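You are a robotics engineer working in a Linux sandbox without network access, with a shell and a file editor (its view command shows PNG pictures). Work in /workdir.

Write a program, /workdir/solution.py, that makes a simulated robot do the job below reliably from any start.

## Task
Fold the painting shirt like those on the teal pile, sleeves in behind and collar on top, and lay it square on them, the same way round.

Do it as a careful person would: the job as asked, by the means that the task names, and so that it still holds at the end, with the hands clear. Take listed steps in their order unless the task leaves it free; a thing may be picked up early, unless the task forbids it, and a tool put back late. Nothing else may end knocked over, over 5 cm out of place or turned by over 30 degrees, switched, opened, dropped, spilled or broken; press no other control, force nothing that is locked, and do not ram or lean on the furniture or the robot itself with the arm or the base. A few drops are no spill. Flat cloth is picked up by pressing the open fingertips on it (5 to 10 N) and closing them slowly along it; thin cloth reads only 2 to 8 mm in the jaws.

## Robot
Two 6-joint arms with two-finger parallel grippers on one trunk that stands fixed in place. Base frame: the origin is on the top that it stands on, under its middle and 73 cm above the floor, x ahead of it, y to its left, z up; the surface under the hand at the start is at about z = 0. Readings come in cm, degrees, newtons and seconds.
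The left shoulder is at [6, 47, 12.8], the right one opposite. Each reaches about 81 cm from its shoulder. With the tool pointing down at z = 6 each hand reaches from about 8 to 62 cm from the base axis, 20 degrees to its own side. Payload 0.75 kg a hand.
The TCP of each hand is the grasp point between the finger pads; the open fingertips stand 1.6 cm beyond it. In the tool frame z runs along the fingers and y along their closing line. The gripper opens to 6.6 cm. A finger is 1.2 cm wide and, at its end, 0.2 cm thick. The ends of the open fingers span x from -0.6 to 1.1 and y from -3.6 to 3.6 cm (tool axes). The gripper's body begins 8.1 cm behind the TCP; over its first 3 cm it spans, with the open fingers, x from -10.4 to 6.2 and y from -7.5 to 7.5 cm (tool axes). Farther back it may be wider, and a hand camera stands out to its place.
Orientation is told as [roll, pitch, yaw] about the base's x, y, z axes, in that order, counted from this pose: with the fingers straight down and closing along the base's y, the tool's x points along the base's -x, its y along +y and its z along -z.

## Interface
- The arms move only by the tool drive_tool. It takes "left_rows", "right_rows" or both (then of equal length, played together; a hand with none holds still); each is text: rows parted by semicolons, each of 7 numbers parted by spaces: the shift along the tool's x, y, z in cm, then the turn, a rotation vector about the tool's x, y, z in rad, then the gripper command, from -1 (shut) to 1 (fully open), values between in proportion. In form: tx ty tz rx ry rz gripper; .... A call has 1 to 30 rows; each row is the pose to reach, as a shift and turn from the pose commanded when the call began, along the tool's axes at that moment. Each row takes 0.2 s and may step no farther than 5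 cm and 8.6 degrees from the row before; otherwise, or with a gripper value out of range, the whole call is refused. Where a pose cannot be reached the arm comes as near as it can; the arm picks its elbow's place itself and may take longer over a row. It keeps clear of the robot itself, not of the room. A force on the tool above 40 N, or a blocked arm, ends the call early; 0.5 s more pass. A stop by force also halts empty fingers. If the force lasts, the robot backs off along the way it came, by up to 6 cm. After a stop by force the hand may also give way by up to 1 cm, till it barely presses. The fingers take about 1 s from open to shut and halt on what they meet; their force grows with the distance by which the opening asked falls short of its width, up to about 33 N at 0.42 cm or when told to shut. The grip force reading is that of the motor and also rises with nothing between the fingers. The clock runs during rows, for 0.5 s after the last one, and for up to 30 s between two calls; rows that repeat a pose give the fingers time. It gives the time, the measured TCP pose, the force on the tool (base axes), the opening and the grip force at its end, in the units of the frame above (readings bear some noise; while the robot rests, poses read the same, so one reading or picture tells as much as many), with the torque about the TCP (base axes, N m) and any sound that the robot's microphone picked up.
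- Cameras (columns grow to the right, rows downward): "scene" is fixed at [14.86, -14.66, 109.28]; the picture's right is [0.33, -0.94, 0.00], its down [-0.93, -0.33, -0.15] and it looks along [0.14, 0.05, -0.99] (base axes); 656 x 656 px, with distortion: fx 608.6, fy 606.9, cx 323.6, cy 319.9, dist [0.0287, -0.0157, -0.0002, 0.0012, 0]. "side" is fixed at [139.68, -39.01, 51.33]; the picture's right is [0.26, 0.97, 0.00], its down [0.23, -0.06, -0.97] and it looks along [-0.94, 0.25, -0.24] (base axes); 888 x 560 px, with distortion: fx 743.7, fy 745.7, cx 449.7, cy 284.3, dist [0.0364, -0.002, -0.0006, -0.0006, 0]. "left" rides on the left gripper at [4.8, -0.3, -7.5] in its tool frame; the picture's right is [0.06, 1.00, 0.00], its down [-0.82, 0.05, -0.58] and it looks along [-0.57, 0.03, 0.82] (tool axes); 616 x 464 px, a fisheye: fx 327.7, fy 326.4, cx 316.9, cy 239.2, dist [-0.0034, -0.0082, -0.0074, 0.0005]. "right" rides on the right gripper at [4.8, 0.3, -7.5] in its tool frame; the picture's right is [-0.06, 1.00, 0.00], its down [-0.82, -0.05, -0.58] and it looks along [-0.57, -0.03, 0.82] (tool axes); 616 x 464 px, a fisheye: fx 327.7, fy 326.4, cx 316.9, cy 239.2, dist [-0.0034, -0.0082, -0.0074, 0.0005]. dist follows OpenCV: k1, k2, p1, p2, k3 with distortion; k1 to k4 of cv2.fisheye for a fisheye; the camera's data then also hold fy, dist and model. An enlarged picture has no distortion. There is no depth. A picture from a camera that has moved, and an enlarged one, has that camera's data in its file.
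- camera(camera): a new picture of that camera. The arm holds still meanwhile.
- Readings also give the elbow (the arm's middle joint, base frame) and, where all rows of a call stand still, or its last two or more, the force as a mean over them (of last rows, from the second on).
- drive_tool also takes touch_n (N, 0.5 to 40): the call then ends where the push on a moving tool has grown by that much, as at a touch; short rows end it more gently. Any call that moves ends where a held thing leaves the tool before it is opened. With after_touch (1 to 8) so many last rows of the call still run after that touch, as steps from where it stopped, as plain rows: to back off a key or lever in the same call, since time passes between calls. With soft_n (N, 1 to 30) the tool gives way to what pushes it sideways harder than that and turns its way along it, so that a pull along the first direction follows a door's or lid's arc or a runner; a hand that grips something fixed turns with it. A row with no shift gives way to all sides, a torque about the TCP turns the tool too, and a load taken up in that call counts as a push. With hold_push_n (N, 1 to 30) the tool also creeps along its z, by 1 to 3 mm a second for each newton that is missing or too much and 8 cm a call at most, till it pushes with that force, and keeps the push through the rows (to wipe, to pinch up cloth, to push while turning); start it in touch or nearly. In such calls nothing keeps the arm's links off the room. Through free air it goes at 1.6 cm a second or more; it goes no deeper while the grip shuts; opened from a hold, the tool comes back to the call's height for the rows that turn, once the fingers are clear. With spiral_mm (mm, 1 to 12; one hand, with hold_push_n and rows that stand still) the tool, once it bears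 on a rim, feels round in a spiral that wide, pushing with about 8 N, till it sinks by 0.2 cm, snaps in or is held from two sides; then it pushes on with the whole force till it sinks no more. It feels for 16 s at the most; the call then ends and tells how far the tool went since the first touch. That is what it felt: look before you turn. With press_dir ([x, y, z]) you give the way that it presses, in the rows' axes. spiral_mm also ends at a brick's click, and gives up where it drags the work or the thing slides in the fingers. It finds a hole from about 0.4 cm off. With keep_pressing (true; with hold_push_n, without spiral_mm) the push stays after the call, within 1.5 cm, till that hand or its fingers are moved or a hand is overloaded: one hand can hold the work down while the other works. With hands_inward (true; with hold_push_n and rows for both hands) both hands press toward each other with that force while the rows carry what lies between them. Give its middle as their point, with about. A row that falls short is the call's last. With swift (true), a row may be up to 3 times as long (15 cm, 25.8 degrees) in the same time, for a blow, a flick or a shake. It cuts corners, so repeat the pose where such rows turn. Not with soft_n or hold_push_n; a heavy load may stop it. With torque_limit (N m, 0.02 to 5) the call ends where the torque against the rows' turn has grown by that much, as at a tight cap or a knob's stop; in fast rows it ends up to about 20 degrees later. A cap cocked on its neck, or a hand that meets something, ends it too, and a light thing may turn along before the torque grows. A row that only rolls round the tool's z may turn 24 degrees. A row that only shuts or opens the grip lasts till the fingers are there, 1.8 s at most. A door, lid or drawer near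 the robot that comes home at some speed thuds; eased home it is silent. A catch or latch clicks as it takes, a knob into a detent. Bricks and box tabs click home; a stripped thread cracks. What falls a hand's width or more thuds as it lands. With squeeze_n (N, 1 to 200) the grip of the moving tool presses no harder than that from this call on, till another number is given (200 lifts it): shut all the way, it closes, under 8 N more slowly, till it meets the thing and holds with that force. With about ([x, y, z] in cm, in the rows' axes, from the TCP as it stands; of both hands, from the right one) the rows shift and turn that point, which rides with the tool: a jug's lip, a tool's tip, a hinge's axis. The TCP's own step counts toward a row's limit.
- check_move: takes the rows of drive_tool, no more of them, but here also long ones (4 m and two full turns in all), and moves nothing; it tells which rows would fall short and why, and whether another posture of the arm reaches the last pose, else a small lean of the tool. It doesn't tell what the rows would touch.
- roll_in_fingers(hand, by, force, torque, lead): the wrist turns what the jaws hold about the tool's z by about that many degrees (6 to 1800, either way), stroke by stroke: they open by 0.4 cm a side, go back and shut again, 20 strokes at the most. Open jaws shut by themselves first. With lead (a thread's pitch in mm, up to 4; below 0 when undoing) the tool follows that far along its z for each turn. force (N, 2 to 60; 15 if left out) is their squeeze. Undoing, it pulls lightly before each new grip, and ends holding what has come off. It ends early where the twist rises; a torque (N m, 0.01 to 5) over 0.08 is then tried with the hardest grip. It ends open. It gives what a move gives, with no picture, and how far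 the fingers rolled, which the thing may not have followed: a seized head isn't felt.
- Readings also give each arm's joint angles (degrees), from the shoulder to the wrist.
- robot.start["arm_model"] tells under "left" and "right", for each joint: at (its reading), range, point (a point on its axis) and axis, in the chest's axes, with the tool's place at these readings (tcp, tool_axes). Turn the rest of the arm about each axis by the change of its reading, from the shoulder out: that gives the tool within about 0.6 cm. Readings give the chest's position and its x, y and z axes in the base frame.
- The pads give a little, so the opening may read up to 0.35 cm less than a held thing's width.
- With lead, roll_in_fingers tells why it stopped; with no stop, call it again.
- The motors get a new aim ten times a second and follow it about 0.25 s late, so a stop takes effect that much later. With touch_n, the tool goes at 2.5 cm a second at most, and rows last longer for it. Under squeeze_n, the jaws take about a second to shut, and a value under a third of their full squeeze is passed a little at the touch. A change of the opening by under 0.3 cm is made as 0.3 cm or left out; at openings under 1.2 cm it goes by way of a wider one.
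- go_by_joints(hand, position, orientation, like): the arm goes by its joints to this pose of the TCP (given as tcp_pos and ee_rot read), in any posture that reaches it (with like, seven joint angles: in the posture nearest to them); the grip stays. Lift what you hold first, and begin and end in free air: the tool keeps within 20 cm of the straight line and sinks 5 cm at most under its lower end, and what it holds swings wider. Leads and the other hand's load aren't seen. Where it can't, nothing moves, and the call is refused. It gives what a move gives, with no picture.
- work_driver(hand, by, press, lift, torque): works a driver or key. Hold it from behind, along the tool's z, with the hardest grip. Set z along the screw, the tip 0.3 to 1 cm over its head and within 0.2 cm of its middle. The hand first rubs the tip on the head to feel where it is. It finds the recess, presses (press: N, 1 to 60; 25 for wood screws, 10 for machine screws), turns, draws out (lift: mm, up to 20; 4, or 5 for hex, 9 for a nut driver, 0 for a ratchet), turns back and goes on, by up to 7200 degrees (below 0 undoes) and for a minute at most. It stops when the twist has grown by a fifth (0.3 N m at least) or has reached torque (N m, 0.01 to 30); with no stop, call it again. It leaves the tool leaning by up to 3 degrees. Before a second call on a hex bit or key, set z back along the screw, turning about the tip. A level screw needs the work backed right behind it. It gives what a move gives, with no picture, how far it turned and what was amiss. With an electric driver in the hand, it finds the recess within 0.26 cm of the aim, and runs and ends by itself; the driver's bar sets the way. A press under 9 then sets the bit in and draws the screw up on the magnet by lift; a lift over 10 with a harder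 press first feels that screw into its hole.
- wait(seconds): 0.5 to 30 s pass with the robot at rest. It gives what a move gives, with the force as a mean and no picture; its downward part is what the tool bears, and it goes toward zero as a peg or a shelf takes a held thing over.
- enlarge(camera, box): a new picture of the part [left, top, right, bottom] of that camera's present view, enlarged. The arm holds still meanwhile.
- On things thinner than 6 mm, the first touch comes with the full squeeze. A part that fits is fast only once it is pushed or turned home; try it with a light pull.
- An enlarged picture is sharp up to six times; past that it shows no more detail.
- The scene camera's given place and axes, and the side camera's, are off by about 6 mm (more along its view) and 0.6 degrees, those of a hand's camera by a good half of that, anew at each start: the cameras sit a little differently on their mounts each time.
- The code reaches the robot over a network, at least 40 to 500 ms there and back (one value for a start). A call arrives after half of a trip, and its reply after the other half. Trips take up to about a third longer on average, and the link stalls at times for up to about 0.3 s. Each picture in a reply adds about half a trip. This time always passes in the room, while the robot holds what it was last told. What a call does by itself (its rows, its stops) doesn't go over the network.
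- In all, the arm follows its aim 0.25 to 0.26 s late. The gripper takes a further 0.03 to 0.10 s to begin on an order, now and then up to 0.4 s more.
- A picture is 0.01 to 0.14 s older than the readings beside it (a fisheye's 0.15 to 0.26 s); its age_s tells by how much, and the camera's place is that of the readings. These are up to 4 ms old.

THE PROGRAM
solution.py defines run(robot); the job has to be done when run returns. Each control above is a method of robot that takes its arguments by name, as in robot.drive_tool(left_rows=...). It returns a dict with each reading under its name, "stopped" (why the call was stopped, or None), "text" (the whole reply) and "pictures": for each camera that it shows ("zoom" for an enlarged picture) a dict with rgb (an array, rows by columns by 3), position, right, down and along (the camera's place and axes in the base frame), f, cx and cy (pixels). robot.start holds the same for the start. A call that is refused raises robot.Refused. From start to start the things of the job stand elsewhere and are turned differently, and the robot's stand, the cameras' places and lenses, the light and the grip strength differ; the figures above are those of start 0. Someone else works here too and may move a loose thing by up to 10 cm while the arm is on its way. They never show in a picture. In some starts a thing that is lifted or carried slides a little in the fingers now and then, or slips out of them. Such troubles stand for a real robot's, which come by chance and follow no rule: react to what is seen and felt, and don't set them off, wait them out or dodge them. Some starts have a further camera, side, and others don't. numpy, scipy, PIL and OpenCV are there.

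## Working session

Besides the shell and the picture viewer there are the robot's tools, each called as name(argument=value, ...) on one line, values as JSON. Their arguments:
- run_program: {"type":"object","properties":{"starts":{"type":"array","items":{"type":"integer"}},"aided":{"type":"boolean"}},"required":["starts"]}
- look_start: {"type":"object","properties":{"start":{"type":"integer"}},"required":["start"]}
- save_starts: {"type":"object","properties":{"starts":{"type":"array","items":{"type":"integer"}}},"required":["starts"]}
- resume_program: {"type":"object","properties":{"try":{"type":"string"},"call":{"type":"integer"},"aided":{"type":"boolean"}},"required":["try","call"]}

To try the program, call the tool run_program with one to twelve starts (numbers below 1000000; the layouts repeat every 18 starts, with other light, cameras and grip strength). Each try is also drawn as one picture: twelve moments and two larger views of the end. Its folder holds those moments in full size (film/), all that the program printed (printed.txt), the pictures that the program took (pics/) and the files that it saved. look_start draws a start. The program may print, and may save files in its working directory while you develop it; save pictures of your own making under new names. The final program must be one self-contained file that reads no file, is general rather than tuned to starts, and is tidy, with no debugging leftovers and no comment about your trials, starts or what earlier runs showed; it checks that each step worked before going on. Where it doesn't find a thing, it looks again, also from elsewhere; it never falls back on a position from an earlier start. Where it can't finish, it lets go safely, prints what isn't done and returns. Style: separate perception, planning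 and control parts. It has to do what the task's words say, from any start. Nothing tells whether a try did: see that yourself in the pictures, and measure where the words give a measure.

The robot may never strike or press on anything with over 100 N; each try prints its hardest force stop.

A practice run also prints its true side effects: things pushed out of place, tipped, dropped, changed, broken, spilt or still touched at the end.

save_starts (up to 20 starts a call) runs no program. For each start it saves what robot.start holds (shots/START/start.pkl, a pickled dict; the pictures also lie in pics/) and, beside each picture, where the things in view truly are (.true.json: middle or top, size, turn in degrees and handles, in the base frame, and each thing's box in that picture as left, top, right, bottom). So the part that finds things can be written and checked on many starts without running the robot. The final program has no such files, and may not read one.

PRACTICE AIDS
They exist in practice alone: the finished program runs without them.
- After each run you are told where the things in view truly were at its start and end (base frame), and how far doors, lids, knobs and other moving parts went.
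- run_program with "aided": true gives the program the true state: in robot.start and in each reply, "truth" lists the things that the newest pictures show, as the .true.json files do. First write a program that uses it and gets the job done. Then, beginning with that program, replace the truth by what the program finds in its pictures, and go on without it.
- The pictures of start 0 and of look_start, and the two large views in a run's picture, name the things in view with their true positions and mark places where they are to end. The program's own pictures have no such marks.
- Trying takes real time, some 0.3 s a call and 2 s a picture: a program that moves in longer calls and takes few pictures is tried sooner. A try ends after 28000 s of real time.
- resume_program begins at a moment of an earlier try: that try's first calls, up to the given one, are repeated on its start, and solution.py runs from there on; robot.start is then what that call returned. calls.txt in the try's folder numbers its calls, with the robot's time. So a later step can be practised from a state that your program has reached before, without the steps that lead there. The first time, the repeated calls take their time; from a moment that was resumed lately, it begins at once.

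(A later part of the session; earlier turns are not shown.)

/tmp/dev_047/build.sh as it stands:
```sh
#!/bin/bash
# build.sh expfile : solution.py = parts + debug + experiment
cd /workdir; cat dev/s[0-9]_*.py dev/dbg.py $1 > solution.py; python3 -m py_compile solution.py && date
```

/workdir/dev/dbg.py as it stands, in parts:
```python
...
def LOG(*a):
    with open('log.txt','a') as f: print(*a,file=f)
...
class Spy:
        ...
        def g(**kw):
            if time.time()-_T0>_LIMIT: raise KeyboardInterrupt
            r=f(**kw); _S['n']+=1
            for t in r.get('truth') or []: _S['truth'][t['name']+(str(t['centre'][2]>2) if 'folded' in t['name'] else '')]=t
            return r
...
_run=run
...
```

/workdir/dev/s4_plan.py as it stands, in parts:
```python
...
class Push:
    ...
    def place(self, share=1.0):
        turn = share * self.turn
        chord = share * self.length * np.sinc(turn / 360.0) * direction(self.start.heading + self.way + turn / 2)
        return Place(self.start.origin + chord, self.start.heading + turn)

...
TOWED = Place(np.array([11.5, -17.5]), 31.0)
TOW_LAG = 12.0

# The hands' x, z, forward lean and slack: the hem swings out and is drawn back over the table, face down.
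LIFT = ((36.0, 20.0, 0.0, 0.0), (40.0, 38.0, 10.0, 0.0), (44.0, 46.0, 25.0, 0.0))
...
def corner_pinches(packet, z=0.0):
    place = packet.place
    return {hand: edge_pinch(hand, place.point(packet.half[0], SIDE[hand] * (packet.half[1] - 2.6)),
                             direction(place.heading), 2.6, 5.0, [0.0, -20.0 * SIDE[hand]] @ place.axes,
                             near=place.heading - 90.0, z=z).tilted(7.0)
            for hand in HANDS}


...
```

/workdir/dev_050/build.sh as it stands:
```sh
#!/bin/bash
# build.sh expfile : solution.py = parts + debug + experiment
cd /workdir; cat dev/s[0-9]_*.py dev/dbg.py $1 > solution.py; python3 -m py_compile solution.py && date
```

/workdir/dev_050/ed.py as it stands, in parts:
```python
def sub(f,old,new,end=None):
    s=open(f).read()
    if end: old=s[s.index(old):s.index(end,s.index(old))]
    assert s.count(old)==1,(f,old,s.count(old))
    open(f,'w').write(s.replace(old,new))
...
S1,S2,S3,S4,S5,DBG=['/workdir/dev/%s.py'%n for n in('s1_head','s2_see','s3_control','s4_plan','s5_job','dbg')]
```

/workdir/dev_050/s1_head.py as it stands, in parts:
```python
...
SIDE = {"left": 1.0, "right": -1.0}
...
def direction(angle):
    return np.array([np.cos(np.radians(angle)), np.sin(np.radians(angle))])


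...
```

```bash
cd /workdir; cat dev/t5.py; cat dev/ed.py; cat dev/b.py; cat dev/lg.sh
```

```text
from lib import *; from clear import *
import lib
def show(paths):
    if len(paths)==2: print('  gap',[round(float(gap(l,r,SHOULDER)),1) for l,r in zip(paths['left'],paths['right'])][:12])
    for h in paths: print('  ',h,'mast %.1f floor %.1f'%(min(mast(h,p,SHOULDER) for p in paths[h]),min(floor(h,p,SHOULDER) for p in paths[h])),'yaw %.0f %.0f'%(paths[h][0].yaw,paths[h][-1].yaw),np.round([paths[h][0].tip,paths[h][-1].tip]).tolist(),'lean',[round(np.linalg.norm(p.lean)) for p in paths[h]][:30])
def sp(x,y,h):
    place=Place(np.array([x,y],float),h); return Spread(place,polygon_mask(place.points(WHOLE_SHIRT)))
def strip(x,y,h):
    s=sp(x,y,h); return Spread(s.place,s.mask&(np.abs(s.place.local(GRID)[...,1])<9.3))
def G(P): return {h:p.pose.shifted(at_height(-p.out*p.opening/2,0)) for h,p in P.items()}
if __name__=='__main__':
  for own in HANDS:
    s=sp(5.8,-9*SIDE[own],0); grips=G(side_pinches(s,own)); pp=pull_paths(s.place,folding_place(own),grips)
    print('fold',own); show({h:[grips[h]]+pp[h]+p for h,p in side_fold_paths(folding_place(own),own,{h:p[-1] for h,p in pp.items()}).items()})
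  print('brush'); show(brush_paths(sp(6,0,0).place))
  for lib.COLLAR_SLANT,lib.COLLAR_INSIDE in ((25,(3.6,2.8)),(36,(3.2,2.0)),(55,(3.0,2.4))):
   for y in (2,):
    s=strip(6,y,1); P=collar_pinches(s); print('half',lib.COLLAR_SLANT); show({h:[P[h].pose]+p for h,p in half_fold_paths(s,G(P)).items()})
  H=np.array([11.,9.3]); pk=Packet(Place(np.array([42.,2]),181.),H,0,0); g=G({'right':tow_pinch(pk)})['right']; print('tow'); p=tow_path(pk,g); show({'right':[g]+p}); print([round(q.yaw) for q in p], np.round([q.tip[:2] for q in p[::3]]).tolist())
  import json
  def S(r): return r and ' | '.join('%s w%d s%d l%.0f t%.0f c%.1f'%(p.pusher()[0][0]+str(int(p.pusher()[1])),wrapped(p.way-p.slant),p.slant,p.length,p.turn,p.contact) for p in r)+str(np.round([*r[-1].place().origin,r[-1].place().heading]))
  for s in range(18):
    rng=np.random.default_rng(s); hd=31+rng.uniform(-9,9); pk=Packet(Place(TOWED.origin+rng.uniform(-2,2,2)+[-1,1]+6*direction(hd),hd),H,0,0)
    cloth=outline(polygon_mask(pk.place.points(H*[[1,1],[1,-1],[-1,-1],[-1,1]])))[::4]
    T=sum([[v for v in (lambda d: d if isinstance(d,list) else [x for y in d.values() if isinstance(y,list) for x in y])(json.load(open(f'/workdir/shots/{s}/pics/000_{c}.true.json'))) if isinstance(v,dict)] for c in ('scene','side','left')],[])
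    t=[t for t in T if 'folded' in t['name']][0]; home=Place(np.array(t['centre'][:2]),wrapped(t['yaw']-90)); b=np.maximum([41.5,42],home.origin+1.5)
    t0=time.time(); r=plan_pushes(home,dock_goals(pk),b,cloth); t1=time.time(); dock=r[-1].place() if r else None; r2=dock and plan_pushes(dock,goals_near(home),b)
    print(s,np.round([*home.origin,home.heading]),np.round([*pk.place.origin,hd]),S(r),'%.1f'%(t1-t0),' <<>> ',S(r2),'%.1f'%(time.time()-t1))
    if s<2 and dock: g=G(corner_pinches(pk)); show({h:[g[h]]+p for h,p in climb_paths(pk,g,dock).items()})
def sub(f,old,new,end=None):
    s=open(f).read()
    if end: old=s[s.index(old):s.index(end,s.index(old))]
    assert s.count(old)==1,(f,old,s.count(old))
    open(f,'w').write(s.replace(old,new))
def tail(f,start,new):
    s=open(f).read(); open(f,'w').write(s[:s.index(start)]+new)
S1,S2,S3,S4,S5,DBG=['/workdir/dev/%s.py'%n for n in('s1_head','s2_see','s3_control','s4_plan','s5_job','dbg')]
"""b.py RUN pattern [index] [box]: montage of one top view per start of a batch -> dev/m1.png"""
import sys,glob,cv2,numpy as np,os,re
run,pat=sys.argv[1],sys.argv[2]; idx=int(sys.argv[3]) if len(sys.argv)>3 else -1
x0,x1,y0,y1=[float(v) for v in os.environ.get('B','0,58,-34,42').split(',')]; k=float(os.environ.get('S',0.62)); C=int(os.environ.get('C',4))
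only=os.environ.get('ONLY'); ims=[]
for d in sorted(glob.glob('/workdir/runs/%s_start*'%run),key=lambda d:int(re.findall(r'start(\d+)',d)[0])):
    s=re.findall(r'start(\d+)',d)[0]
    if only and s not in only.split(','): continue
    f=sorted(glob.glob(d+'/v*%s*.png'%pat))
    try: fs=f if idx==99 else [f[idx]]
    except IndexError: continue
    for f in fs:
        im=cv2.imread(f); H,W=im.shape[:2]
        im=im[int(H-(x1+8)*8):int(H-(x0+8)*8),int(W-(y1+50)*8):int(W-(y0+50)*8)]; im=cv2.resize(im,None,fx=k,fy=k,interpolation=cv2.INTER_AREA)
        cv2.putText(im,s+' '+os.path.basename(f)[:-4],(3,14),0,0.45,(255,255,255),2); cv2.putText(im,s+' '+os.path.basename(f)[:-4],(3,14),0,0.45,(0,0,0),1); ims.append(im)
while len(ims)%C: ims.append(0*ims[0])
cv2.imwrite('/workdir/dev/m1.png',np.vstack([np.hstack(ims[i:i+C]) for i in range(0,len(ims),C)]))
#!/bin/bash
# lg.sh RUN from-pattern starts...
r=$1; p=$2; shift; shift
for s in "$@"; do echo "### $s"; sed -n "/$p/,\$p" /workdir/runs/${r}_start$s/log.txt | grep -v "drive #\|calib\|wrist shift\|^look\|^  File\|^    \|^Traceback\|^$" | sed 's/ real [0-9]*//' | cut -c1-${W:-170}; done
```

```bash
cd /workdir/dev && python3 - <<'E'
from ed import *
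sub(S4,"direction(place.heading), 2.6, 5.0, [0.0, -20.0 * SIDE[hand]] @ place.axes,","direction(place.heading), 2.6, 5.0, [0.0, -CORNER_LEAN[hand]] @ place.axes,")
sub(S4,"TOW_LAG = 12.0\n","TOW_LAG = 12.0\nCORNER_LEAN = {\"left\": 20.0, \"right\": -30.0}\n")
E
cat > exp.py <<'E'
import os
_FP={0: [14.86, -14.66, 109.28], 1: [-0.96, -0.22, 110.61], 2: [11.9, 16.52, 116.32], 3: [-7.65, 8.43, 136.4], 4: [-2.18, 5.75, 107.18], 5: [-3.74, 10.3, 106.59], 6: [16.48, 12.44, 114.14], 7: [8.49, 17.46, 88.36], 8: [-5.85, 14.39, 105.68], 9: [-8.29, -11.41, 103.61], 10: [-0.38, 0.68, 113.34], 11: [6.02, 8.12, 89.16], 12: [-3.02, 6.51, 105.41], 13: [-4.51, 3.42, 109.61], 14: [-7.17, 11.01, 144.82], 15: [6.53, 20.49, 88.11], 16: [-4.22, 19.62, 105.92], 17: [14.99, -0.91, 113.63]}
def START(robot):
    p=np.array(robot.start['pictures']['scene']['position'])
    k=min(_FP,key=lambda k:np.linalg.norm(p-_FP[k])); return k if np.linalg.norm(p-_FP[k])<0.02 else -1
def experiment(robot):
    s=START(robot); g=globals()
    g['COLLAR_SLANT'],g['COLLAR_INSIDE']=[(25.,(3.6,2.8)),(36.,(3.2,2.0)),(52.,(3.0,2.4))][s%3]
    g['COLLAR_ARC']=[0.4,0.25][(s//3)%2]
    LOG('VARIANT',s,COLLAR_SLANT,COLLAR_INSIDE,COLLAR_ARC); _run(robot)
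E
cd .. && dev/build.sh dev/exp.py && cd dev && python3 t5.py | tail -32 | cut -c1-220
```

```text
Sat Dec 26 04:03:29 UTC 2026
   right mast 1.9 floor 4.5 yaw 127 55 [[8.0, -7.0, 0.0], [51.0, -5.0, 2.0]] lean [29, 30, 30, 30, 30, 30, 30, 30, 30]
half 55
  gap [9.7, 7.0, 6.6, 6.3, 6.3, 6.5, 7.0, 7.5, 6.8]
   left mast 8.0 floor 4.9 yaw -144 -34 [[8.0, 11.0, 0.0], [51.0, 10.0, 2.0]] lean [26, 30, 30, 30, 30, 30, 30, 30, 30]
   right mast 1.4 floor 4.9 yaw 146 36 [[8.0, -7.0, 0.0], [51.0, -4.0, 2.0]] lean [26, 30, 30, 30, 30, 30, 30, 30, 30]
tow
   right mast 6.1 floor 6.7 yaw -89 133 [[34.0, 2.0, 0.0], [22.0, -8.0, 2.0]] lean [5, 2, 2, 0, 0, 0, 0, 0, 28, 25, 22, 20, 19, 14, 7, 0, 0, 0, 0, 0, 0, 0, 0, 0, 0, 0, 0]
[-89, -86, -81, -72, -64, -55, -47, -47, -37, -27, -17, -7, 3, 13, 23, 33, 43, 53, 63, 73, 83, 93, 103, 113, 123, 133] [[34.0, 2.0], [18.0, -3.0], [22.0, -8.0], [5.0, -30.0], [12.0, -32.0], [19.0, -30.0], [24.0, -24.0], 
0 [34. 48. 14.] [ 15. -15.  33.] l20 w-90 s-17 l47 t19 c2.4[39.  1. 33.] 0.0  <<>>  r20 w90 s0 l17 t-41 c3.1 | l12 w90 s0 l30 t21 c-0.8[34. 48. 14.] 0.4
  gap [0.5, 0.5, 4.7, 4.7, 4.7, 5.7, 6.5]
   left mast 10.3 floor 7.4 yaw -57 -57 [[18.0, -5.0, 0.0], [42.0, 11.0, 6.0]] lean [11, 11, 20, 20, 20, 20, 20]
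   right mast 24.4 floor 3.2 yaw -57 -57 [[25.0, -16.0, 0.0], [50.0, 0.0, 6.0]] lean [31, 31, 20, 20, 20, 27, 33]
1 [31. 48. -8.] [ 17. -15.  31.] l20 w-90 s0 l48 t40 c-1.0[40.  2. 32.] 0.0  <<>>  r20 w90 s0 l19 t-23 c1.5 | l12 w90 s5 l29 t-17 c-0.1[31. 48. -8.] 0.4
  gap [5.5, 5.5, 4.7, 4.7, 4.9, 6.0, 6.9]
   left mast 9.8 floor 6.2 yaw -59 -58 [[21.0, -5.0, 0.0], [44.0, 12.0, 6.0]] lean [17, 17, 20, 20, 20, 20, 20]
   right mast 25.3 floor 3.2 yaw -59 -58 [[28.0, -16.0, 0.0], [51.0, 1.0, 6.0]] lean [31, 31, 20, 20, 21, 29, 35]
2 [ 31.  43. -12.] [ 15. -13.  27.] l20 w-90 s3 l42 t40 c-1.8[39.  2. 28.] 0.0  <<>>  r20 w90 s0 l17 t-20 c1.5 | l12 w90 s9 l25 t-19 c-0.6[ 31.  43. -12.] 0.5
3 [39. 35. -6.] [ 15. -13.  24.] l20 w-90 s-6 l37 t30 c-0.0[41. -2. 24.] 0.0  <<>>  r28 w90 s0 l27 t-32 c1.5 | l20 w90 s-2 l10 t3 c-0.0[39. 35. -6.] 0.4
4 [31. 38. -2.] [ 15. -11.  39.] l20 w-90 s1 l37 t33 c-1.4[41.  4. 31.] 0.0  <<>>  r28 w90 s0 l17 t-20 c1.5 | l12 w90 s7 l19 t-13 c-0.4[31. 38. -2.] 0.4
5 [ 28.  35. -10.] [ 17. -13.  36.] l20 w-90 s6 l33 t46 c-2.9[39.  4. 36.] 0.0  <<>>  r20 w90 s0 l17 t-20 c1.5 | l12 w90 s9 l16 t-26 c0.6[ 28.  35. -10.] 0.5
6 [41. 52.  9.] [ 15. -14.  32.] l20 w-90 s-18 l53 t19 c2.6[41. -1. 28.] 0.0  <<>>  r20 w90 s0 l19 t-46 c3.1 | l12 w90 s2 l35 t27 c-1.4[41. 52.  9.] 0.4
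7 [32. 36. -8.] [ 17. -12.  33.] l20 w-90 s1 l34 t41 c-1.9[41.  3. 33.] 0.0  <<>>  r20 w90 s0 l17 t-20 c1.5 | l12 w90 s3 l17 t-21 c1.0[32. 36. -8.] 0.4
8 [38. 41.  4.] [ 18. -14.  28.] l20 w-90 s-14 l38 t29 c1.3[41.  4. 33.] 0.0  <<>>  r20 w90 s0 l17 t-41 c3.1 | l20 w90 s0 l21 t12 c-0.7[38. 41.  4.] 0.4
9 [ 39.  51. -24.] [ 14. -12.  38.] l20 w-90 s-4 l49 t58 c-0.8[39.  4. 34.] 0.0  <<>>  r20 w90 s0 l15 t-36 c3.1 | l12 w90 s6 l34 t-22 c-0.3[ 39.  51. -24.] 0.4
10 [32. 46.  2.] [ 14. -11.  39.] l20 w-90 s-7 l44 t29 c0.3[40.  3. 31.] 0.0  <<>>  r28 w90 s0 l23 t-28 c1.5 | l20 w90 s-1 l21 t-2 c0.4[32. 46.  2.] 0.5
11 [32. 39. 20.] [ 16. -14.  24.] l20 w-90 s-10 l40 t5 c1.5[41.  0. 25.] 0.0  <<>>  r20 w90 s0 l21 t-25 c1.5 | l12 w90 s3 l18 t20 c-1.9[32. 38. 20.] 0.4
12 [ 34.  43. -25.] [ 18. -15.  27.] l20 w-90 s2 l41 t64 c-2.4[40.  4. 39.] 0.0  <<>>  r20 w90 s0 l15 t-36 c3.1 | l12 w90 s11 l25 t-28 c-0.5[ 35.  43. -25.] 1.6
13 [30. 40. -8.] [ 17. -12.  38.] l20 w-90 s1 l39 t45 c-1.7[41.  4. 37.] 0.0  <<>>  r20 w90 s0 l17 t-41 c3.1 | l12 w90 s15 l21 t1 c-2.8[32. 40. -3.] 4.7
14 [35. 39. 14.] [ 15. -12.  37.] l20 w-90 s-12 l38 t15 c1.5[41.  1. 29.] 0.0  <<>>  r28 w90 s0 l25 t-30 c1.5 | l20 w90 s-5 l14 t15 c-0.5[35. 39. 14.] 0.4
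15 [ 34.  38. -22.] [ 17. -14.  34.] l20 w-90 s3 l38 t56 c-2.5[40.  2. 34.] 0.0  <<>>  r20 w90 s0 l17 t-20 c1.5 | l12 w90 s1 l21 t-36 c2.0[ 34.  38. -22.] 0.4
16 [31. 41.  4.] [ 15. -15.  32.] l20 w-90 s-6 l42 t28 c0.2[39.  0. 32.] 0.0  <<>>  r20 w90 s0 l25 t-30 c1.5 | l20 w90 s0 l17 t2 c-0.1[31. 41.  4.] 0.4
17 [36. 46. -1.] [ 14. -13.  37.] l20 w-90 s-11 l43 t34 c0.9[39.  3. 33.] 0.0  <<>>  r20 w90 s0 l15 t-36 c3.1 | l12 w90 s0 l28 t2 c-0.2[36. 46. -1.] 0.4
```

run_program(starts=[0,1,2,3,4,5,6,7,8,9,10,11], aided=true)

```text
start 0: the program crashed; ended at 0 s after 0 calls; force stops 0; side effects: none; picture: runs/051_start0/film.png
truly, at the start (base frame, cm): teal painting shirt middle [31.2, 23.9, 3.2], its own corners (two of the hem, then the upper outer ends) [[23.6, 21.7, 0.1], [30.5, 24.1, 0.1], [38.2, 15.3, 0.1], [24.2, 30.2, 0.1]], the middle of its top edge [39.9, 23.5, 0.5], 20% lying open; folded teal shirt middle [34.0, 47.7, 3.1], turned 104.0 degrees; folded teal shirt middle [33.0, 46.5, 1.0], turned 101.0 degrees
truly, at the end (base frame, cm): teal painting shirt middle [31.2, 23.9, 3.2], its own corners (two of the hem, then the upper outer ends) [[23.6, 21.7, 0.1], [30.5, 24.1, 0.1], [38.2, 15.3, 0.1], [24.2, 30.2, 0.1]], the middle of its top edge [39.9, 23.5, 0.5], 20% lying open; folded teal shirt middle [34.0, 47.7, 3.1], turned 104.0 degrees; folded teal shirt middle [33.0, 46.5, 1.0], turned 101.0 degrees
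Traceback (most recent call last):
  File "solution.py", line 1805, in run
    try: experiment(robot) if 'experiment' in globals() else _run(robot)
         ~~~~~~~~~~^^^^^^^
  File "solution.py", line 1818, in experiment
    LOG('VARIANT',s,COLLAR_SLANT,COLLAR_INSIDE,COLLAR_ARC); _run(robot)
    ~~~^^^^^^^^^^^^^^^^^^^^^^^^^^^^^^^^^^^^^^^^^^^^^^^^^^^
  File "solution.py", line 1713, in LOG
    with open('log.txt','a') as f: print(*a,file=f)
                                   ~~~~~^^^^^^^^^^^
TypeError: print() got an unexpected keyword argument 'file'

During handling of the above exception, another exception occurred:

Traceback (most recent call last):
  File "solution.py", line 1807, in run
    LOG(traceback.format_exc()); print('EXC',repr(e)[:200])
    ~~~^^^^^^^^^^^^^^^^^^^^^^^^
  File "solution.py", line 1713, in LOG
    with open('log.txt','a') as f: print(*a,file=f)
                                   ~~~~~^^^^^^^^^^^
TypeError: print() got an unexpected keyword argument 'file'

start 1: the program crashed; ended at 0 s after 0 calls; force stops 0; side effects: none; picture: runs/051_start1/film.png
truly, at the start (base frame, cm): teal painting shirt middle [30.0, 26.1, 3.2], its own corners (two of the hem, then the upper outer ends) [[22.1, 25.6, 0.1], [29.3, 26.5, 0.1], [35.0, 16.3, 0.1], [24.4, 33.8, 0.1]], the middle of its top edge [38.4, 23.9, 0.5], 20% lying open; folded teal shirt middle [30.8, 48.1, 3.1], turned 82.0 degrees; folded teal shirt middle [29.8, 48.5, 1.0], turned 79.0 degrees
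truly, at the end (base frame, cm): teal painting shirt middle [30.0, 26.1, 3.2], its own corners (two of the hem, then the upper outer ends) [[22.1, 25.6, 0.1], [29.3, 26.5, 0.1], [35.0, 16.3, 0.1], [24.4, 33.8, 0.1]], the middle of its top edge [38.4, 23.9, 0.5], 20% lying open; folded teal shirt middle [30.8, 48.1, 3.1], turned 82.0 degrees; folded teal shirt middle [29.8, 48.5, 1.0], turned 79.0 degrees
Traceback (most recent call last):
  File "solution.py", line 1805, in run
    try: experiment(robot) if 'experiment' in globals() else _run(robot)
         ~~~~~~~~~~^^^^^^^
  File "solution.py", line 1818, in experiment
    LOG('VARIANT',s,COLLAR_SLANT,COLLAR_INSIDE,COLLAR_ARC); _run(robot)
    ~~~^^^^^^^^^^^^^^^^^^^^^^^^^^^^^^^^^^^^^^^^^^^^^^^^^^^
  File "solution.py", line 1713, in LOG
    with open('log.txt','a') as f: print(*a,file=f)
                                   ~~~~~^^^^^^^^^^^
TypeError: print() got an unexpected keyword argument 'file'

During handling of the above exception, another exception occurred:

Traceback (most recent call last):
  File "solution.py", line 1807, in run
    LOG(traceback.format_exc()); print('EXC',repr(e)[:200])
    ~~~^^^^^^^^^^^^^^^^^^^^^^^^
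  File "solution.py", line 1713, in LOG
    with open('log.txt','a') as f: print(*a,file=f)
                                   ~~~~~^^^^^^^^^^^
TypeError: print() got an unexpected keyword argument 'file'

start 2: the program crashed; ended at 0 s after 0 calls; force stops 0; side effects: none; picture: runs/051_start2/film.png
truly, at the start (base frame, cm): teal painting shirt middle [16.0, 6.2, 3.2], its own corners (two of the hem, then the upper outer ends) [[8.3, 4.5, 0.1], [15.3, 6.4, 0.1], [22.5, -2.8, 0.1], [9.4, 12.9, 0.1]], the middle of its top edge [24.7, 5.3, 0.5], 20% lying open; folded teal shirt middle [31.0, 43.1, 3.1], turned 78.0 degrees; folded teal shirt middle [30.0, 43.3, 1.0], turned 75.0 degrees
truly, at the end (base frame, cm): teal painting shirt middle [16.0, 6.2, 3.2], its own corners (two of the hem, then the upper outer ends) [[8.3, 4.5, 0.1], [15.3, 6.4, 0.1], [22.5, -2.8, 0.1], [9.4, 12.9, 0.1]], the middle of its top edge [24.7, 5.3, 0.5], 20% lying open; folded teal shirt middle [31.0, 43.1, 3.1], turned 78.0 degrees; folded teal shirt middle [30.0, 43.3, 1.0], turned 75.0 degrees
Traceback (most recent call last):
  File "solution.py", line 1805, in run
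    try: experiment(robot) if 'experiment' in globals() else _run(robot)
         ~~~~~~~~~~^^^^^^^
  File "solution.py", line 1818, in experiment
    LOG('VARIANT',s,COLLAR_SLANT,COLLAR_INSIDE,COLLAR_ARC); _run(robot)
    ~~~^^^^^^^^^^^^^^^^^^^^^^^^^^^^^^^^^^^^^^^^^^^^^^^^^^^
  File "solution.py", line 1713, in LOG
    with open('log.txt','a') as f: print(*a,file=f)
                                   ~~~~~^^^^^^^^^^^
TypeError: print() got an unexpected keyword argument 'file'

During handling of the above exception, another exception occurred:

Traceback (most recent call last):
  File "solution.py", line 1807, in run
    LOG(traceback.format_exc()); print('EXC',repr(e)[:200])
    ~~~^^^^^^^^^^^^^^^^^^^^^^^^
  File "solution.py", line 1713, in LOG
    with open('log.txt','a') as f: print(*a,file=f)
                                   ~~~~~^^^^^^^^^^^
TypeError: print() got an unexpected keyword argument 'file'

start 3: the program crashed; ended at 0 s after 0 calls; force stops 0; side effects: none; picture: runs/051_start3/film.png
truly, at the start (base frame, cm): teal painting shirt middle [25.5, 18.0, 3.2], its own corners (two of the hem, then the upper outer ends) [[17.6, 19.1, 0.1], [24.9, 18.4, 0.1], [28.4, 7.3, 0.1], [21.6, 26.6, 0.1]], the middle of its top edge [33.2, 14.1, 0.5], 21% lying open; folded teal shirt middle [39.3, 34.9, 3.1], turned 84.0 degrees; folded teal shirt middle [38.3, 35.2, 1.0], turned 81.0 degrees
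truly, at the end (base frame, cm): teal painting shirt middle [25.5, 18.0, 3.2], its own corners (two of the hem, then the upper outer ends) [[17.6, 19.1, 0.1], [24.9, 18.4, 0.1], [28.4, 7.3, 0.1], [21.6, 26.6, 0.1]], the middle of its top edge [33.2, 14.1, 0.5], 21% lying open; folded teal shirt middle [39.3, 34.9, 3.1], turned 84.0 degrees; folded teal shirt middle [38.3, 35.2, 1.0], turned 81.0 degrees
Traceback (most recent call last):
  File "solution.py", line 1805, in run
    try: experiment(robot) if 'experiment' in globals() else _run(robot)
         ~~~~~~~~~~^^^^^^^
  File "solution.py", line 1818, in experiment
    LOG('VARIANT',s,COLLAR_SLANT,COLLAR_INSIDE,COLLAR_ARC); _run(robot)
    ~~~^^^^^^^^^^^^^^^^^^^^^^^^^^^^^^^^^^^^^^^^^^^^^^^^^^^
  File "solution.py", line 1713, in LOG
    with open('log.txt','a') as f: print(*a,file=f)
                                   ~~~~~^^^^^^^^^^^
TypeError: print() got an unexpected keyword argument 'file'

During handling of the above exception, another exception occurred:

Traceback (most recent call last):
  File "solution.py", line 1807, in run
    LOG(traceback.format_exc()); print('EXC',repr(e)[:200])
    ~~~^^^^^^^^^^^^^^^^^^^^^^^^
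  File "solution.py", line 1713, in LOG
    with open('log.txt','a') as f: print(*a,file=f)
                                   ~~~~~^^^^^^^^^^^
TypeError: print() got an unexpected keyword argument 'file'

start 4: the program crashed; ended at 0 s after 0 calls; force stops 0; side effects: none; picture: runs/051_start4/film.png
truly, at the start (base frame, cm): teal painting shirt middle [21.5, 17.4, 3.2], its own corners (two of the hem, then the upper outer ends) [[13.6, 17.7, 0.1], [20.9, 17.8, 0.1], [25.4, 7.1, 0.1], [16.8, 25.6, 0.1]], the middle of its top edge [29.6, 14.3, 0.5], 20% lying open; folded teal shirt middle [31.0, 38.4, 3.1], turned 88.0 degrees; folded teal shirt middle [30.0, 38.3, 1.0], turned 85.0 degrees
truly, at the end (base frame, cm): teal painting shirt middle [21.5, 17.4, 3.2], its own corners (two of the hem, then the upper outer ends) [[13.6, 17.7, 0.1], [20.9, 17.8, 0.1], [25.4, 7.1, 0.1], [16.8, 25.6, 0.1]], the middle of its top edge [29.6, 14.3, 0.5], 20% lying open; folded teal shirt middle [31.0, 38.4, 3.1], turned 88.0 degrees; folded teal shirt middle [30.0, 38.3, 1.0], turned 85.0 degrees
Traceback (most recent call last):
  File "solution.py", line 1805, in run
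    try: experiment(robot) if 'experiment' in globals() else _run(robot)
         ~~~~~~~~~~^^^^^^^
  File "solution.py", line 1818, in experiment
    LOG('VARIANT',s,COLLAR_SLANT,COLLAR_INSIDE,COLLAR_ARC); _run(robot)
    ~~~^^^^^^^^^^^^^^^^^^^^^^^^^^^^^^^^^^^^^^^^^^^^^^^^^^^
  File "solution.py", line 1713, in LOG
    with open('log.txt','a') as f: print(*a,file=f)
                                   ~~~~~^^^^^^^^^^^
TypeError: print() got an unexpected keyword argument 'file'

During handling of the above exception, another exception occurred:

Traceback (most recent call last):
  File "solution.py", line 1807, in run
    LOG(traceback.format_exc()); print('EXC',repr(e)[:200])
    ~~~^^^^^^^^^^^^^^^^^^^^^^^^
  File "solution.py", line 1713, in LOG
    with open('log.txt','a') as f: print(*a,file=f)
                                   ~~~~~^^^^^^^^^^^
TypeError: print() got an unexpected keyword argument 'file'

start 5: the program crashed; ended at 0 s after 0 calls; force stops 0; side effects: none; picture: runs/051_start5/film.png
truly, at the start (base frame, cm): teal painting shirt middle [32.0, 9.0, 3.2], its own corners (two of the hem, then the upper outer ends) [[24.1, 8.9, 0.1], [31.4, 9.4, 0.1], [36.6, -1.0, 0.1], [26.8, 16.9, 0.1]], the middle of its top edge [40.3, 6.4, 0.5], 20% lying open; folded teal shirt middle [28.5, 34.7, 3.1], turned 80.0 degrees; folded teal shirt middle [27.5, 35.0, 1.0], turned 77.0 degrees
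truly, at the end (base frame, cm): teal painting shirt middle [32.0, 9.0, 3.2], its own corners (two of the hem, then the upper outer ends) [[24.1, 8.9, 0.1], [31.4, 9.4, 0.1], [36.6, -1.0, 0.1], [26.8, 16.9, 0.1]], the middle of its top edge [40.3, 6.4, 0.5], 20% lying open; folded teal shirt middle [28.5, 34.7, 3.1], turned 80.0 degrees; folded teal shirt middle [27.5, 35.0, 1.0], turned 77.0 degrees
Traceback (most recent call last):
  File "solution.py", line 1805, in run
    try: experiment(robot) if 'experiment' in globals() else _run(robot)
         ~~~~~~~~~~^^^^^^^
  File "solution.py", line 1818, in experiment
    LOG('VARIANT',s,COLLAR_SLANT,COLLAR_INSIDE,COLLAR_ARC); _run(robot)
    ~~~^^^^^^^^^^^^^^^^^^^^^^^^^^^^^^^^^^^^^^^^^^^^^^^^^^^
  File "solution.py", line 1713, in LOG
    with open('log.txt','a') as f: print(*a,file=f)
                                   ~~~~~^^^^^^^^^^^
TypeError: print() got an unexpected keyword argument 'file'

During handling of the above exception, another exception occurred:

Traceback (most recent call last):
  File "solution.py", line 1807, in run
    LOG(traceback.format_exc()); print('EXC',repr(e)[:200])
    ~~~^^^^^^^^^^^^^^^^^^^^^^^^
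  File "solution.py", line 1713, in LOG
    with open('log.txt','a') as f: print(*a,file=f)
                                   ~~~~~^^^^^^^^^^^
TypeError: print() got an unexpected keyword argument 'file'

start 6: the program crashed; ended at 0 s after 0 calls; force stops 0; side effects: none; picture: runs/051_start6/film.png
truly, at the start (base frame, cm): teal painting shirt middle [27.3, 27.1, 3.2], its own corners (two of the hem, then the upper outer ends) [[19.9, 29.9, 0.1], [26.9, 27.7, 0.1], [27.9, 16.1, 0.1], [25.4, 36.4, 0.1]], the middle of its top edge [34.1, 21.7, 0.5], 20% lying open; folded teal shirt middle [41.0, 52.1, 3.1], turned 99.0 degrees; folded teal shirt middle [39.9, 51.0, 1.0], turned 96.0 degrees
truly, at the end (base frame, cm): teal painting shirt middle [27.3, 27.1, 3.2], its own corners (two of the hem, then the upper outer ends) [[19.9, 29.9, 0.1], [26.9, 27.7, 0.1], [27.9, 16.1, 0.1], [25.4, 36.4, 0.1]], the middle of its top edge [34.1, 21.7, 0.5], 20% lying open; folded teal shirt middle [41.0, 52.1, 3.1], turned 99.0 degrees; folded teal shirt middle [39.9, 51.0, 1.0], turned 96.0 degrees
Traceback (most recent call last):
  File "solution.py", line 1805, in run
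    try: experiment(robot) if 'experiment' in globals() else _run(robot)
         ~~~~~~~~~~^^^^^^^
  File "solution.py", line 1818, in experiment
    LOG('VARIANT',s,COLLAR_SLANT,COLLAR_INSIDE,COLLAR_ARC); _run(robot)
    ~~~^^^^^^^^^^^^^^^^^^^^^^^^^^^^^^^^^^^^^^^^^^^^^^^^^^^
  File "solution.py", line 1713, in LOG
    with open('log.txt','a') as f: print(*a,file=f)
                                   ~~~~~^^^^^^^^^^^
TypeError: print() got an unexpected keyword argument 'file'

During handling of the above exception, another exception occurred:

Traceback (most recent call last):
  File "solution.py", line 1807, in run
    LOG(traceback.format_exc()); print('EXC',repr(e)[:200])
    ~~~^^^^^^^^^^^^^^^^^^^^^^^^
  File "solution.py", line 1713, in LOG
    with open('log.txt','a') as f: print(*a,file=f)
                                   ~~~~~^^^^^^^^^^^
TypeError: print() got an unexpected keyword argument 'file'

start 7: the program crashed; ended at 0 s after 0 calls; force stops 0; side effects: none; picture: runs/051_start7/film.png
truly, at the start (base frame, cm): teal painting shirt middle [34.7, 10.2, 3.2], its own corners (two of the hem, then the upper outer ends) [[27.2, 13.0, 0.1], [34.2, 10.8, 0.1], [35.2, -0.8, 0.1], [32.8, 19.5, 0.1]], the middle of its top edge [41.4, 4.7, 0.5], 20% lying open; folded teal shirt middle [32.5, 35.8, 3.1], turned 82.0 degrees; folded teal shirt middle [31.5, 36.2, 1.0], turned 79.0 degrees
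truly, at the end (base frame, cm): teal painting shirt middle [34.7, 10.2, 3.2], its own corners (two of the hem, then the upper outer ends) [[27.2, 13.0, 0.1], [34.2, 10.8, 0.1], [35.2, -0.8, 0.1], [32.8, 19.5, 0.1]], the middle of its top edge [41.4, 4.7, 0.5], 20% lying open; folded teal shirt middle [32.5, 35.8, 3.1], turned 82.0 degrees; folded teal shirt middle [31.5, 36.2, 1.0], turned 79.0 degrees
Traceback (most recent call last):
  File "solution.py", line 1805, in run
    try: experiment(robot) if 'experiment' in globals() else _run(robot)
         ~~~~~~~~~~^^^^^^^
  File "solution.py", line 1818, in experiment
    LOG('VARIANT',s,COLLAR_SLANT,COLLAR_INSIDE,COLLAR_ARC); _run(robot)
    ~~~^^^^^^^^^^^^^^^^^^^^^^^^^^^^^^^^^^^^^^^^^^^^^^^^^^^
  File "solution.py", line 1713, in LOG
    with open('log.txt','a') as f: print(*a,file=f)
                                   ~~~~~^^^^^^^^^^^
TypeError: print() got an unexpected keyword argument 'file'

During handling of the above exception, another exception occurred:

Traceback (most recent call last):
  File "solution.py", line 1807, in run
    LOG(traceback.format_exc()); print('EXC',repr(e)[:200])
    ~~~^^^^^^^^^^^^^^^^^^^^^^^^
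  File "solution.py", line 1713, in LOG
    with open('log.txt','a') as f: print(*a,file=f)
                                   ~~~~~^^^^^^^^^^^
TypeError: print() got an unexpected keyword argument 'file'

start 8: the program crashed; ended at 0 s after 0 calls; force stops 0; side effects: none; picture: runs/051_start8/film.png
truly, at the start (base frame, cm): teal painting shirt middle [22.6, 19.9, 3.2], its own corners (two of the hem, then the upper outer ends) [[14.7, 19.4, 0.1], [21.9, 20.3, 0.1], [27.7, 10.2, 0.1], [17.0, 27.5, 0.1]], the middle of its top edge [31.0, 17.8, 0.5], 20% lying open; folded teal shirt middle [38.3, 40.7, 3.1], turned 94.0 degrees; folded teal shirt middle [37.1, 40.1, 1.0], turned 91.0 degrees
truly, at the end (base frame, cm): teal painting shirt middle [22.6, 19.9, 3.2], its own corners (two of the hem, then the upper outer ends) [[14.7, 19.4, 0.1], [21.9, 20.3, 0.1], [27.7, 10.2, 0.1], [17.0, 27.5, 0.1]], the middle of its top edge [31.0, 17.8, 0.5], 20% lying open; folded teal shirt middle [38.3, 40.7, 3.1], turned 94.0 degrees; folded teal shirt middle [37.1, 40.1, 1.0], turned 91.0 degrees
Traceback (most recent call last):
  File "solution.py", line 1805, in run
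    try: experiment(robot) if 'experiment' in globals() else _run(robot)
         ~~~~~~~~~~^^^^^^^
  File "solution.py", line 1818, in experiment
    LOG('VARIANT',s,COLLAR_SLANT,COLLAR_INSIDE,COLLAR_ARC); _run(robot)
    ~~~^^^^^^^^^^^^^^^^^^^^^^^^^^^^^^^^^^^^^^^^^^^^^^^^^^^
  File "solution.py", line 1713, in LOG
    with open('log.txt','a') as f: print(*a,file=f)
                                   ~~~~~^^^^^^^^^^^
TypeError: print() got an unexpected keyword argument 'file'

During handling of the above exception, another exception occurred:

Traceback (most recent call last):
  File "solution.py", line 1807, in run
    LOG(traceback.format_exc()); print('EXC',repr(e)[:200])
    ~~~^^^^^^^^^^^^^^^^^^^^^^^^
  File "solution.py", line 1713, in LOG
    with open('log.txt','a') as f: print(*a,file=f)
                                   ~~~~~^^^^^^^^^^^
TypeError: print() got an unexpected keyword argument 'file'

start 9: the program crashed; ended at 0 s after 0 calls; force stops 0; side effects: none; picture: runs/051_start9/film.png
truly, at the start (base frame, cm): teal painting shirt middle [27.6, 25.2, 3.2], its own corners (two of the hem, then the upper outer ends) [[19.8, 23.6, 0.1], [26.8, 25.4, 0.1], [33.9, 16.1, 0.1], [21.0, 32.0, 0.1]], the middle of its top edge [36.2, 24.1, 0.5], 20% lying open; folded teal shirt middle [38.9, 50.9, 3.1], turned 66.0 degrees; folded teal shirt middle [38.0, 50.5, 1.0], turned 63.0 degrees
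truly, at the end (base frame, cm): teal painting shirt middle [27.6, 25.2, 3.2], its own corners (two of the hem, then the upper outer ends) [[19.8, 23.6, 0.1], [26.8, 25.4, 0.1], [33.9, 16.1, 0.1], [21.0, 32.0, 0.1]], the middle of its top edge [36.2, 24.1, 0.5], 20% lying open; folded teal shirt middle [38.9, 50.9, 3.1], turned 66.0 degrees; folded teal shirt middle [38.0, 50.5, 1.0], turned 63.0 degrees
Traceback (most recent call last):
  File "solution.py", line 1805, in run
    try: experiment(robot) if 'experiment' in globals() else _run(robot)
         ~~~~~~~~~~^^^^^^^
  File "solution.py", line 1818, in experiment
    LOG('VARIANT',s,COLLAR_SLANT,COLLAR_INSIDE,COLLAR_ARC); _run(robot)
    ~~~^^^^^^^^^^^^^^^^^^^^^^^^^^^^^^^^^^^^^^^^^^^^^^^^^^^
  File "solution.py", line 1713, in LOG
    with open('log.txt','a') as f: print(*a,file=f)
                                   ~~~~~^^^^^^^^^^^
TypeError: print() got an unexpected keyword argument 'file'

During handling of the above exception, another exception occurred:

Traceback (most recent call last):
  File "solution.py", line 1807, in run
    LOG(traceback.format_exc()); print('EXC',repr(e)[:200])
    ~~~^^^^^^^^^^^^^^^^^^^^^^^^
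  File "solution.py", line 1713, in LOG
    with open('log.txt','a') as f: print(*a,file=f)
                                   ~~~~~^^^^^^^^^^^
TypeError: print() got an unexpected keyword argument 'file'

start 10: the program crashed; ended at 0 s after 0 calls; force stops 0; side effects: none; picture: runs/051_start10/film.png
truly, at the start (base frame, cm): teal painting shirt middle [19.6, 10.9, 3.2], its own corners (two of the hem, then the upper outer ends) [[12.2, 13.8, 0.1], [19.1, 11.5, 0.1], [19.9, -0.1, 0.1], [17.8, 20.2, 0.1]], the middle of its top edge [26.2, 5.4, 0.5], 21% lying open; folded teal shirt middle [32.5, 46.0, 3.1], turned 92.0 degrees; folded teal shirt middle [31.5, 45.6, 1.0], turned 89.0 degrees
truly, at the end (base frame, cm): teal painting shirt middle [19.6, 10.9, 3.2], its own corners (two of the hem, then the upper outer ends) [[12.2, 13.8, 0.1], [19.1, 11.5, 0.1], [19.9, -0.1, 0.1], [17.8, 20.2, 0.1]], the middle of its top edge [26.2, 5.4, 0.5], 21% lying open; folded teal shirt middle [32.5, 46.0, 3.1], turned 92.0 degrees; folded teal shirt middle [31.5, 45.6, 1.0], turned 89.0 degrees
Traceback (most recent call last):
  File "solution.py", line 1805, in run
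    try: experiment(robot) if 'experiment' in globals() else _run(robot)
         ~~~~~~~~~~^^^^^^^
  File "solution.py", line 1818, in experiment
    LOG('VARIANT',s,COLLAR_SLANT,COLLAR_INSIDE,COLLAR_ARC); _run(robot)
    ~~~^^^^^^^^^^^^^^^^^^^^^^^^^^^^^^^^^^^^^^^^^^^^^^^^^^^
  File "solution.py", line 1713, in LOG
    with open('log.txt','a') as f: print(*a,file=f)
                                   ~~~~~^^^^^^^^^^^
TypeError: print() got an unexpected keyword argument 'file'

During handling of the above exception, another exception occurred:

Traceback (most recent call last):
  File "solution.py", line 1807, in run
    LOG(traceback.format_exc()); print('EXC',repr(e)[:200])
    ~~~^^^^^^^^^^^^^^^^^^^^^^^^
  File "solution.py", line 1713, in LOG
    with open('log.txt','a') as f: print(*a,file=f)
                                   ~~~~~^^^^^^^^^^^
TypeError: print() got an unexpected keyword argument 'file'

start 11: the program crashed; ended at 0 s after 0 calls; force stops 0; side effects: none; picture: runs/051_start11/film.png
truly, at the start (base frame, cm): teal painting shirt middle [23.2, 17.7, 3.2], its own corners (two of the hem, then the upper outer ends) [[15.4, 19.3, 0.1], [22.7, 18.2, 0.1], [25.5, 6.9, 0.1], [19.8, 26.6, 0.1]], the middle of its top edge [30.8, 13.4, 0.5], 20% lying open; folded teal shirt middle [32.1, 39.4, 3.1], turned 110.0 degrees; folded teal shirt middle [31.2, 38.5, 1.0], turned 107.0 degrees
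truly, at the end (base frame, cm): teal painting shirt middle [23.2, 17.7, 3.2], its own corners (two of the hem, then the upper outer ends) [[15.4, 19.3, 0.1], [22.7, 18.2, 0.1], [25.5, 6.9, 0.1], [19.8, 26.6, 0.1]], the middle of its top edge [30.8, 13.4, 0.5], 20% lying open; folded teal shirt middle [32.1, 39.4, 3.1], turned 110.0 degrees; folded teal shirt middle [31.2, 38.5, 1.0], turned 107.0 degrees
Traceback (most recent call last):
  File "solution.py", line 1805, in run
    try: experiment(robot) if 'experiment' in globals() else _run(robot)
         ~~~~~~~~~~^^^^^^^
  File "solution.py", line 1818, in experiment
    LOG('VARIANT',s,COLLAR_SLANT,COLLAR_INSIDE,COLLAR_ARC); _run(robot)
    ~~~^^^^^^^^^^^^^^^^^^^^^^^^^^^^^^^^^^^^^^^^^^^^^^^^^^^
  File "solution.py", line 1713, in LOG
    with open('log.txt','a') as f: print(*a,file=f)
                                   ~~~~~^^^^^^^^^^^
TypeError: print() got an unexpected keyword argument 'file'

During handling of the above exception, another exception occurred:

Traceback (most recent call last):
  File "solution.py", line 1807, in run
    LOG(traceback.format_exc()); print('EXC',repr(e)[:200])
    ~~~^^^^^^^^^^^^^^^^^^^^^^^^
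  File "solution.py", line 1713, in LOG
    with open('log.txt','a') as f: print(*a,file=f)
                                   ~~~~~^^^^^^^^^^^
TypeError: print() got an unexpected keyword argument 'file'
```

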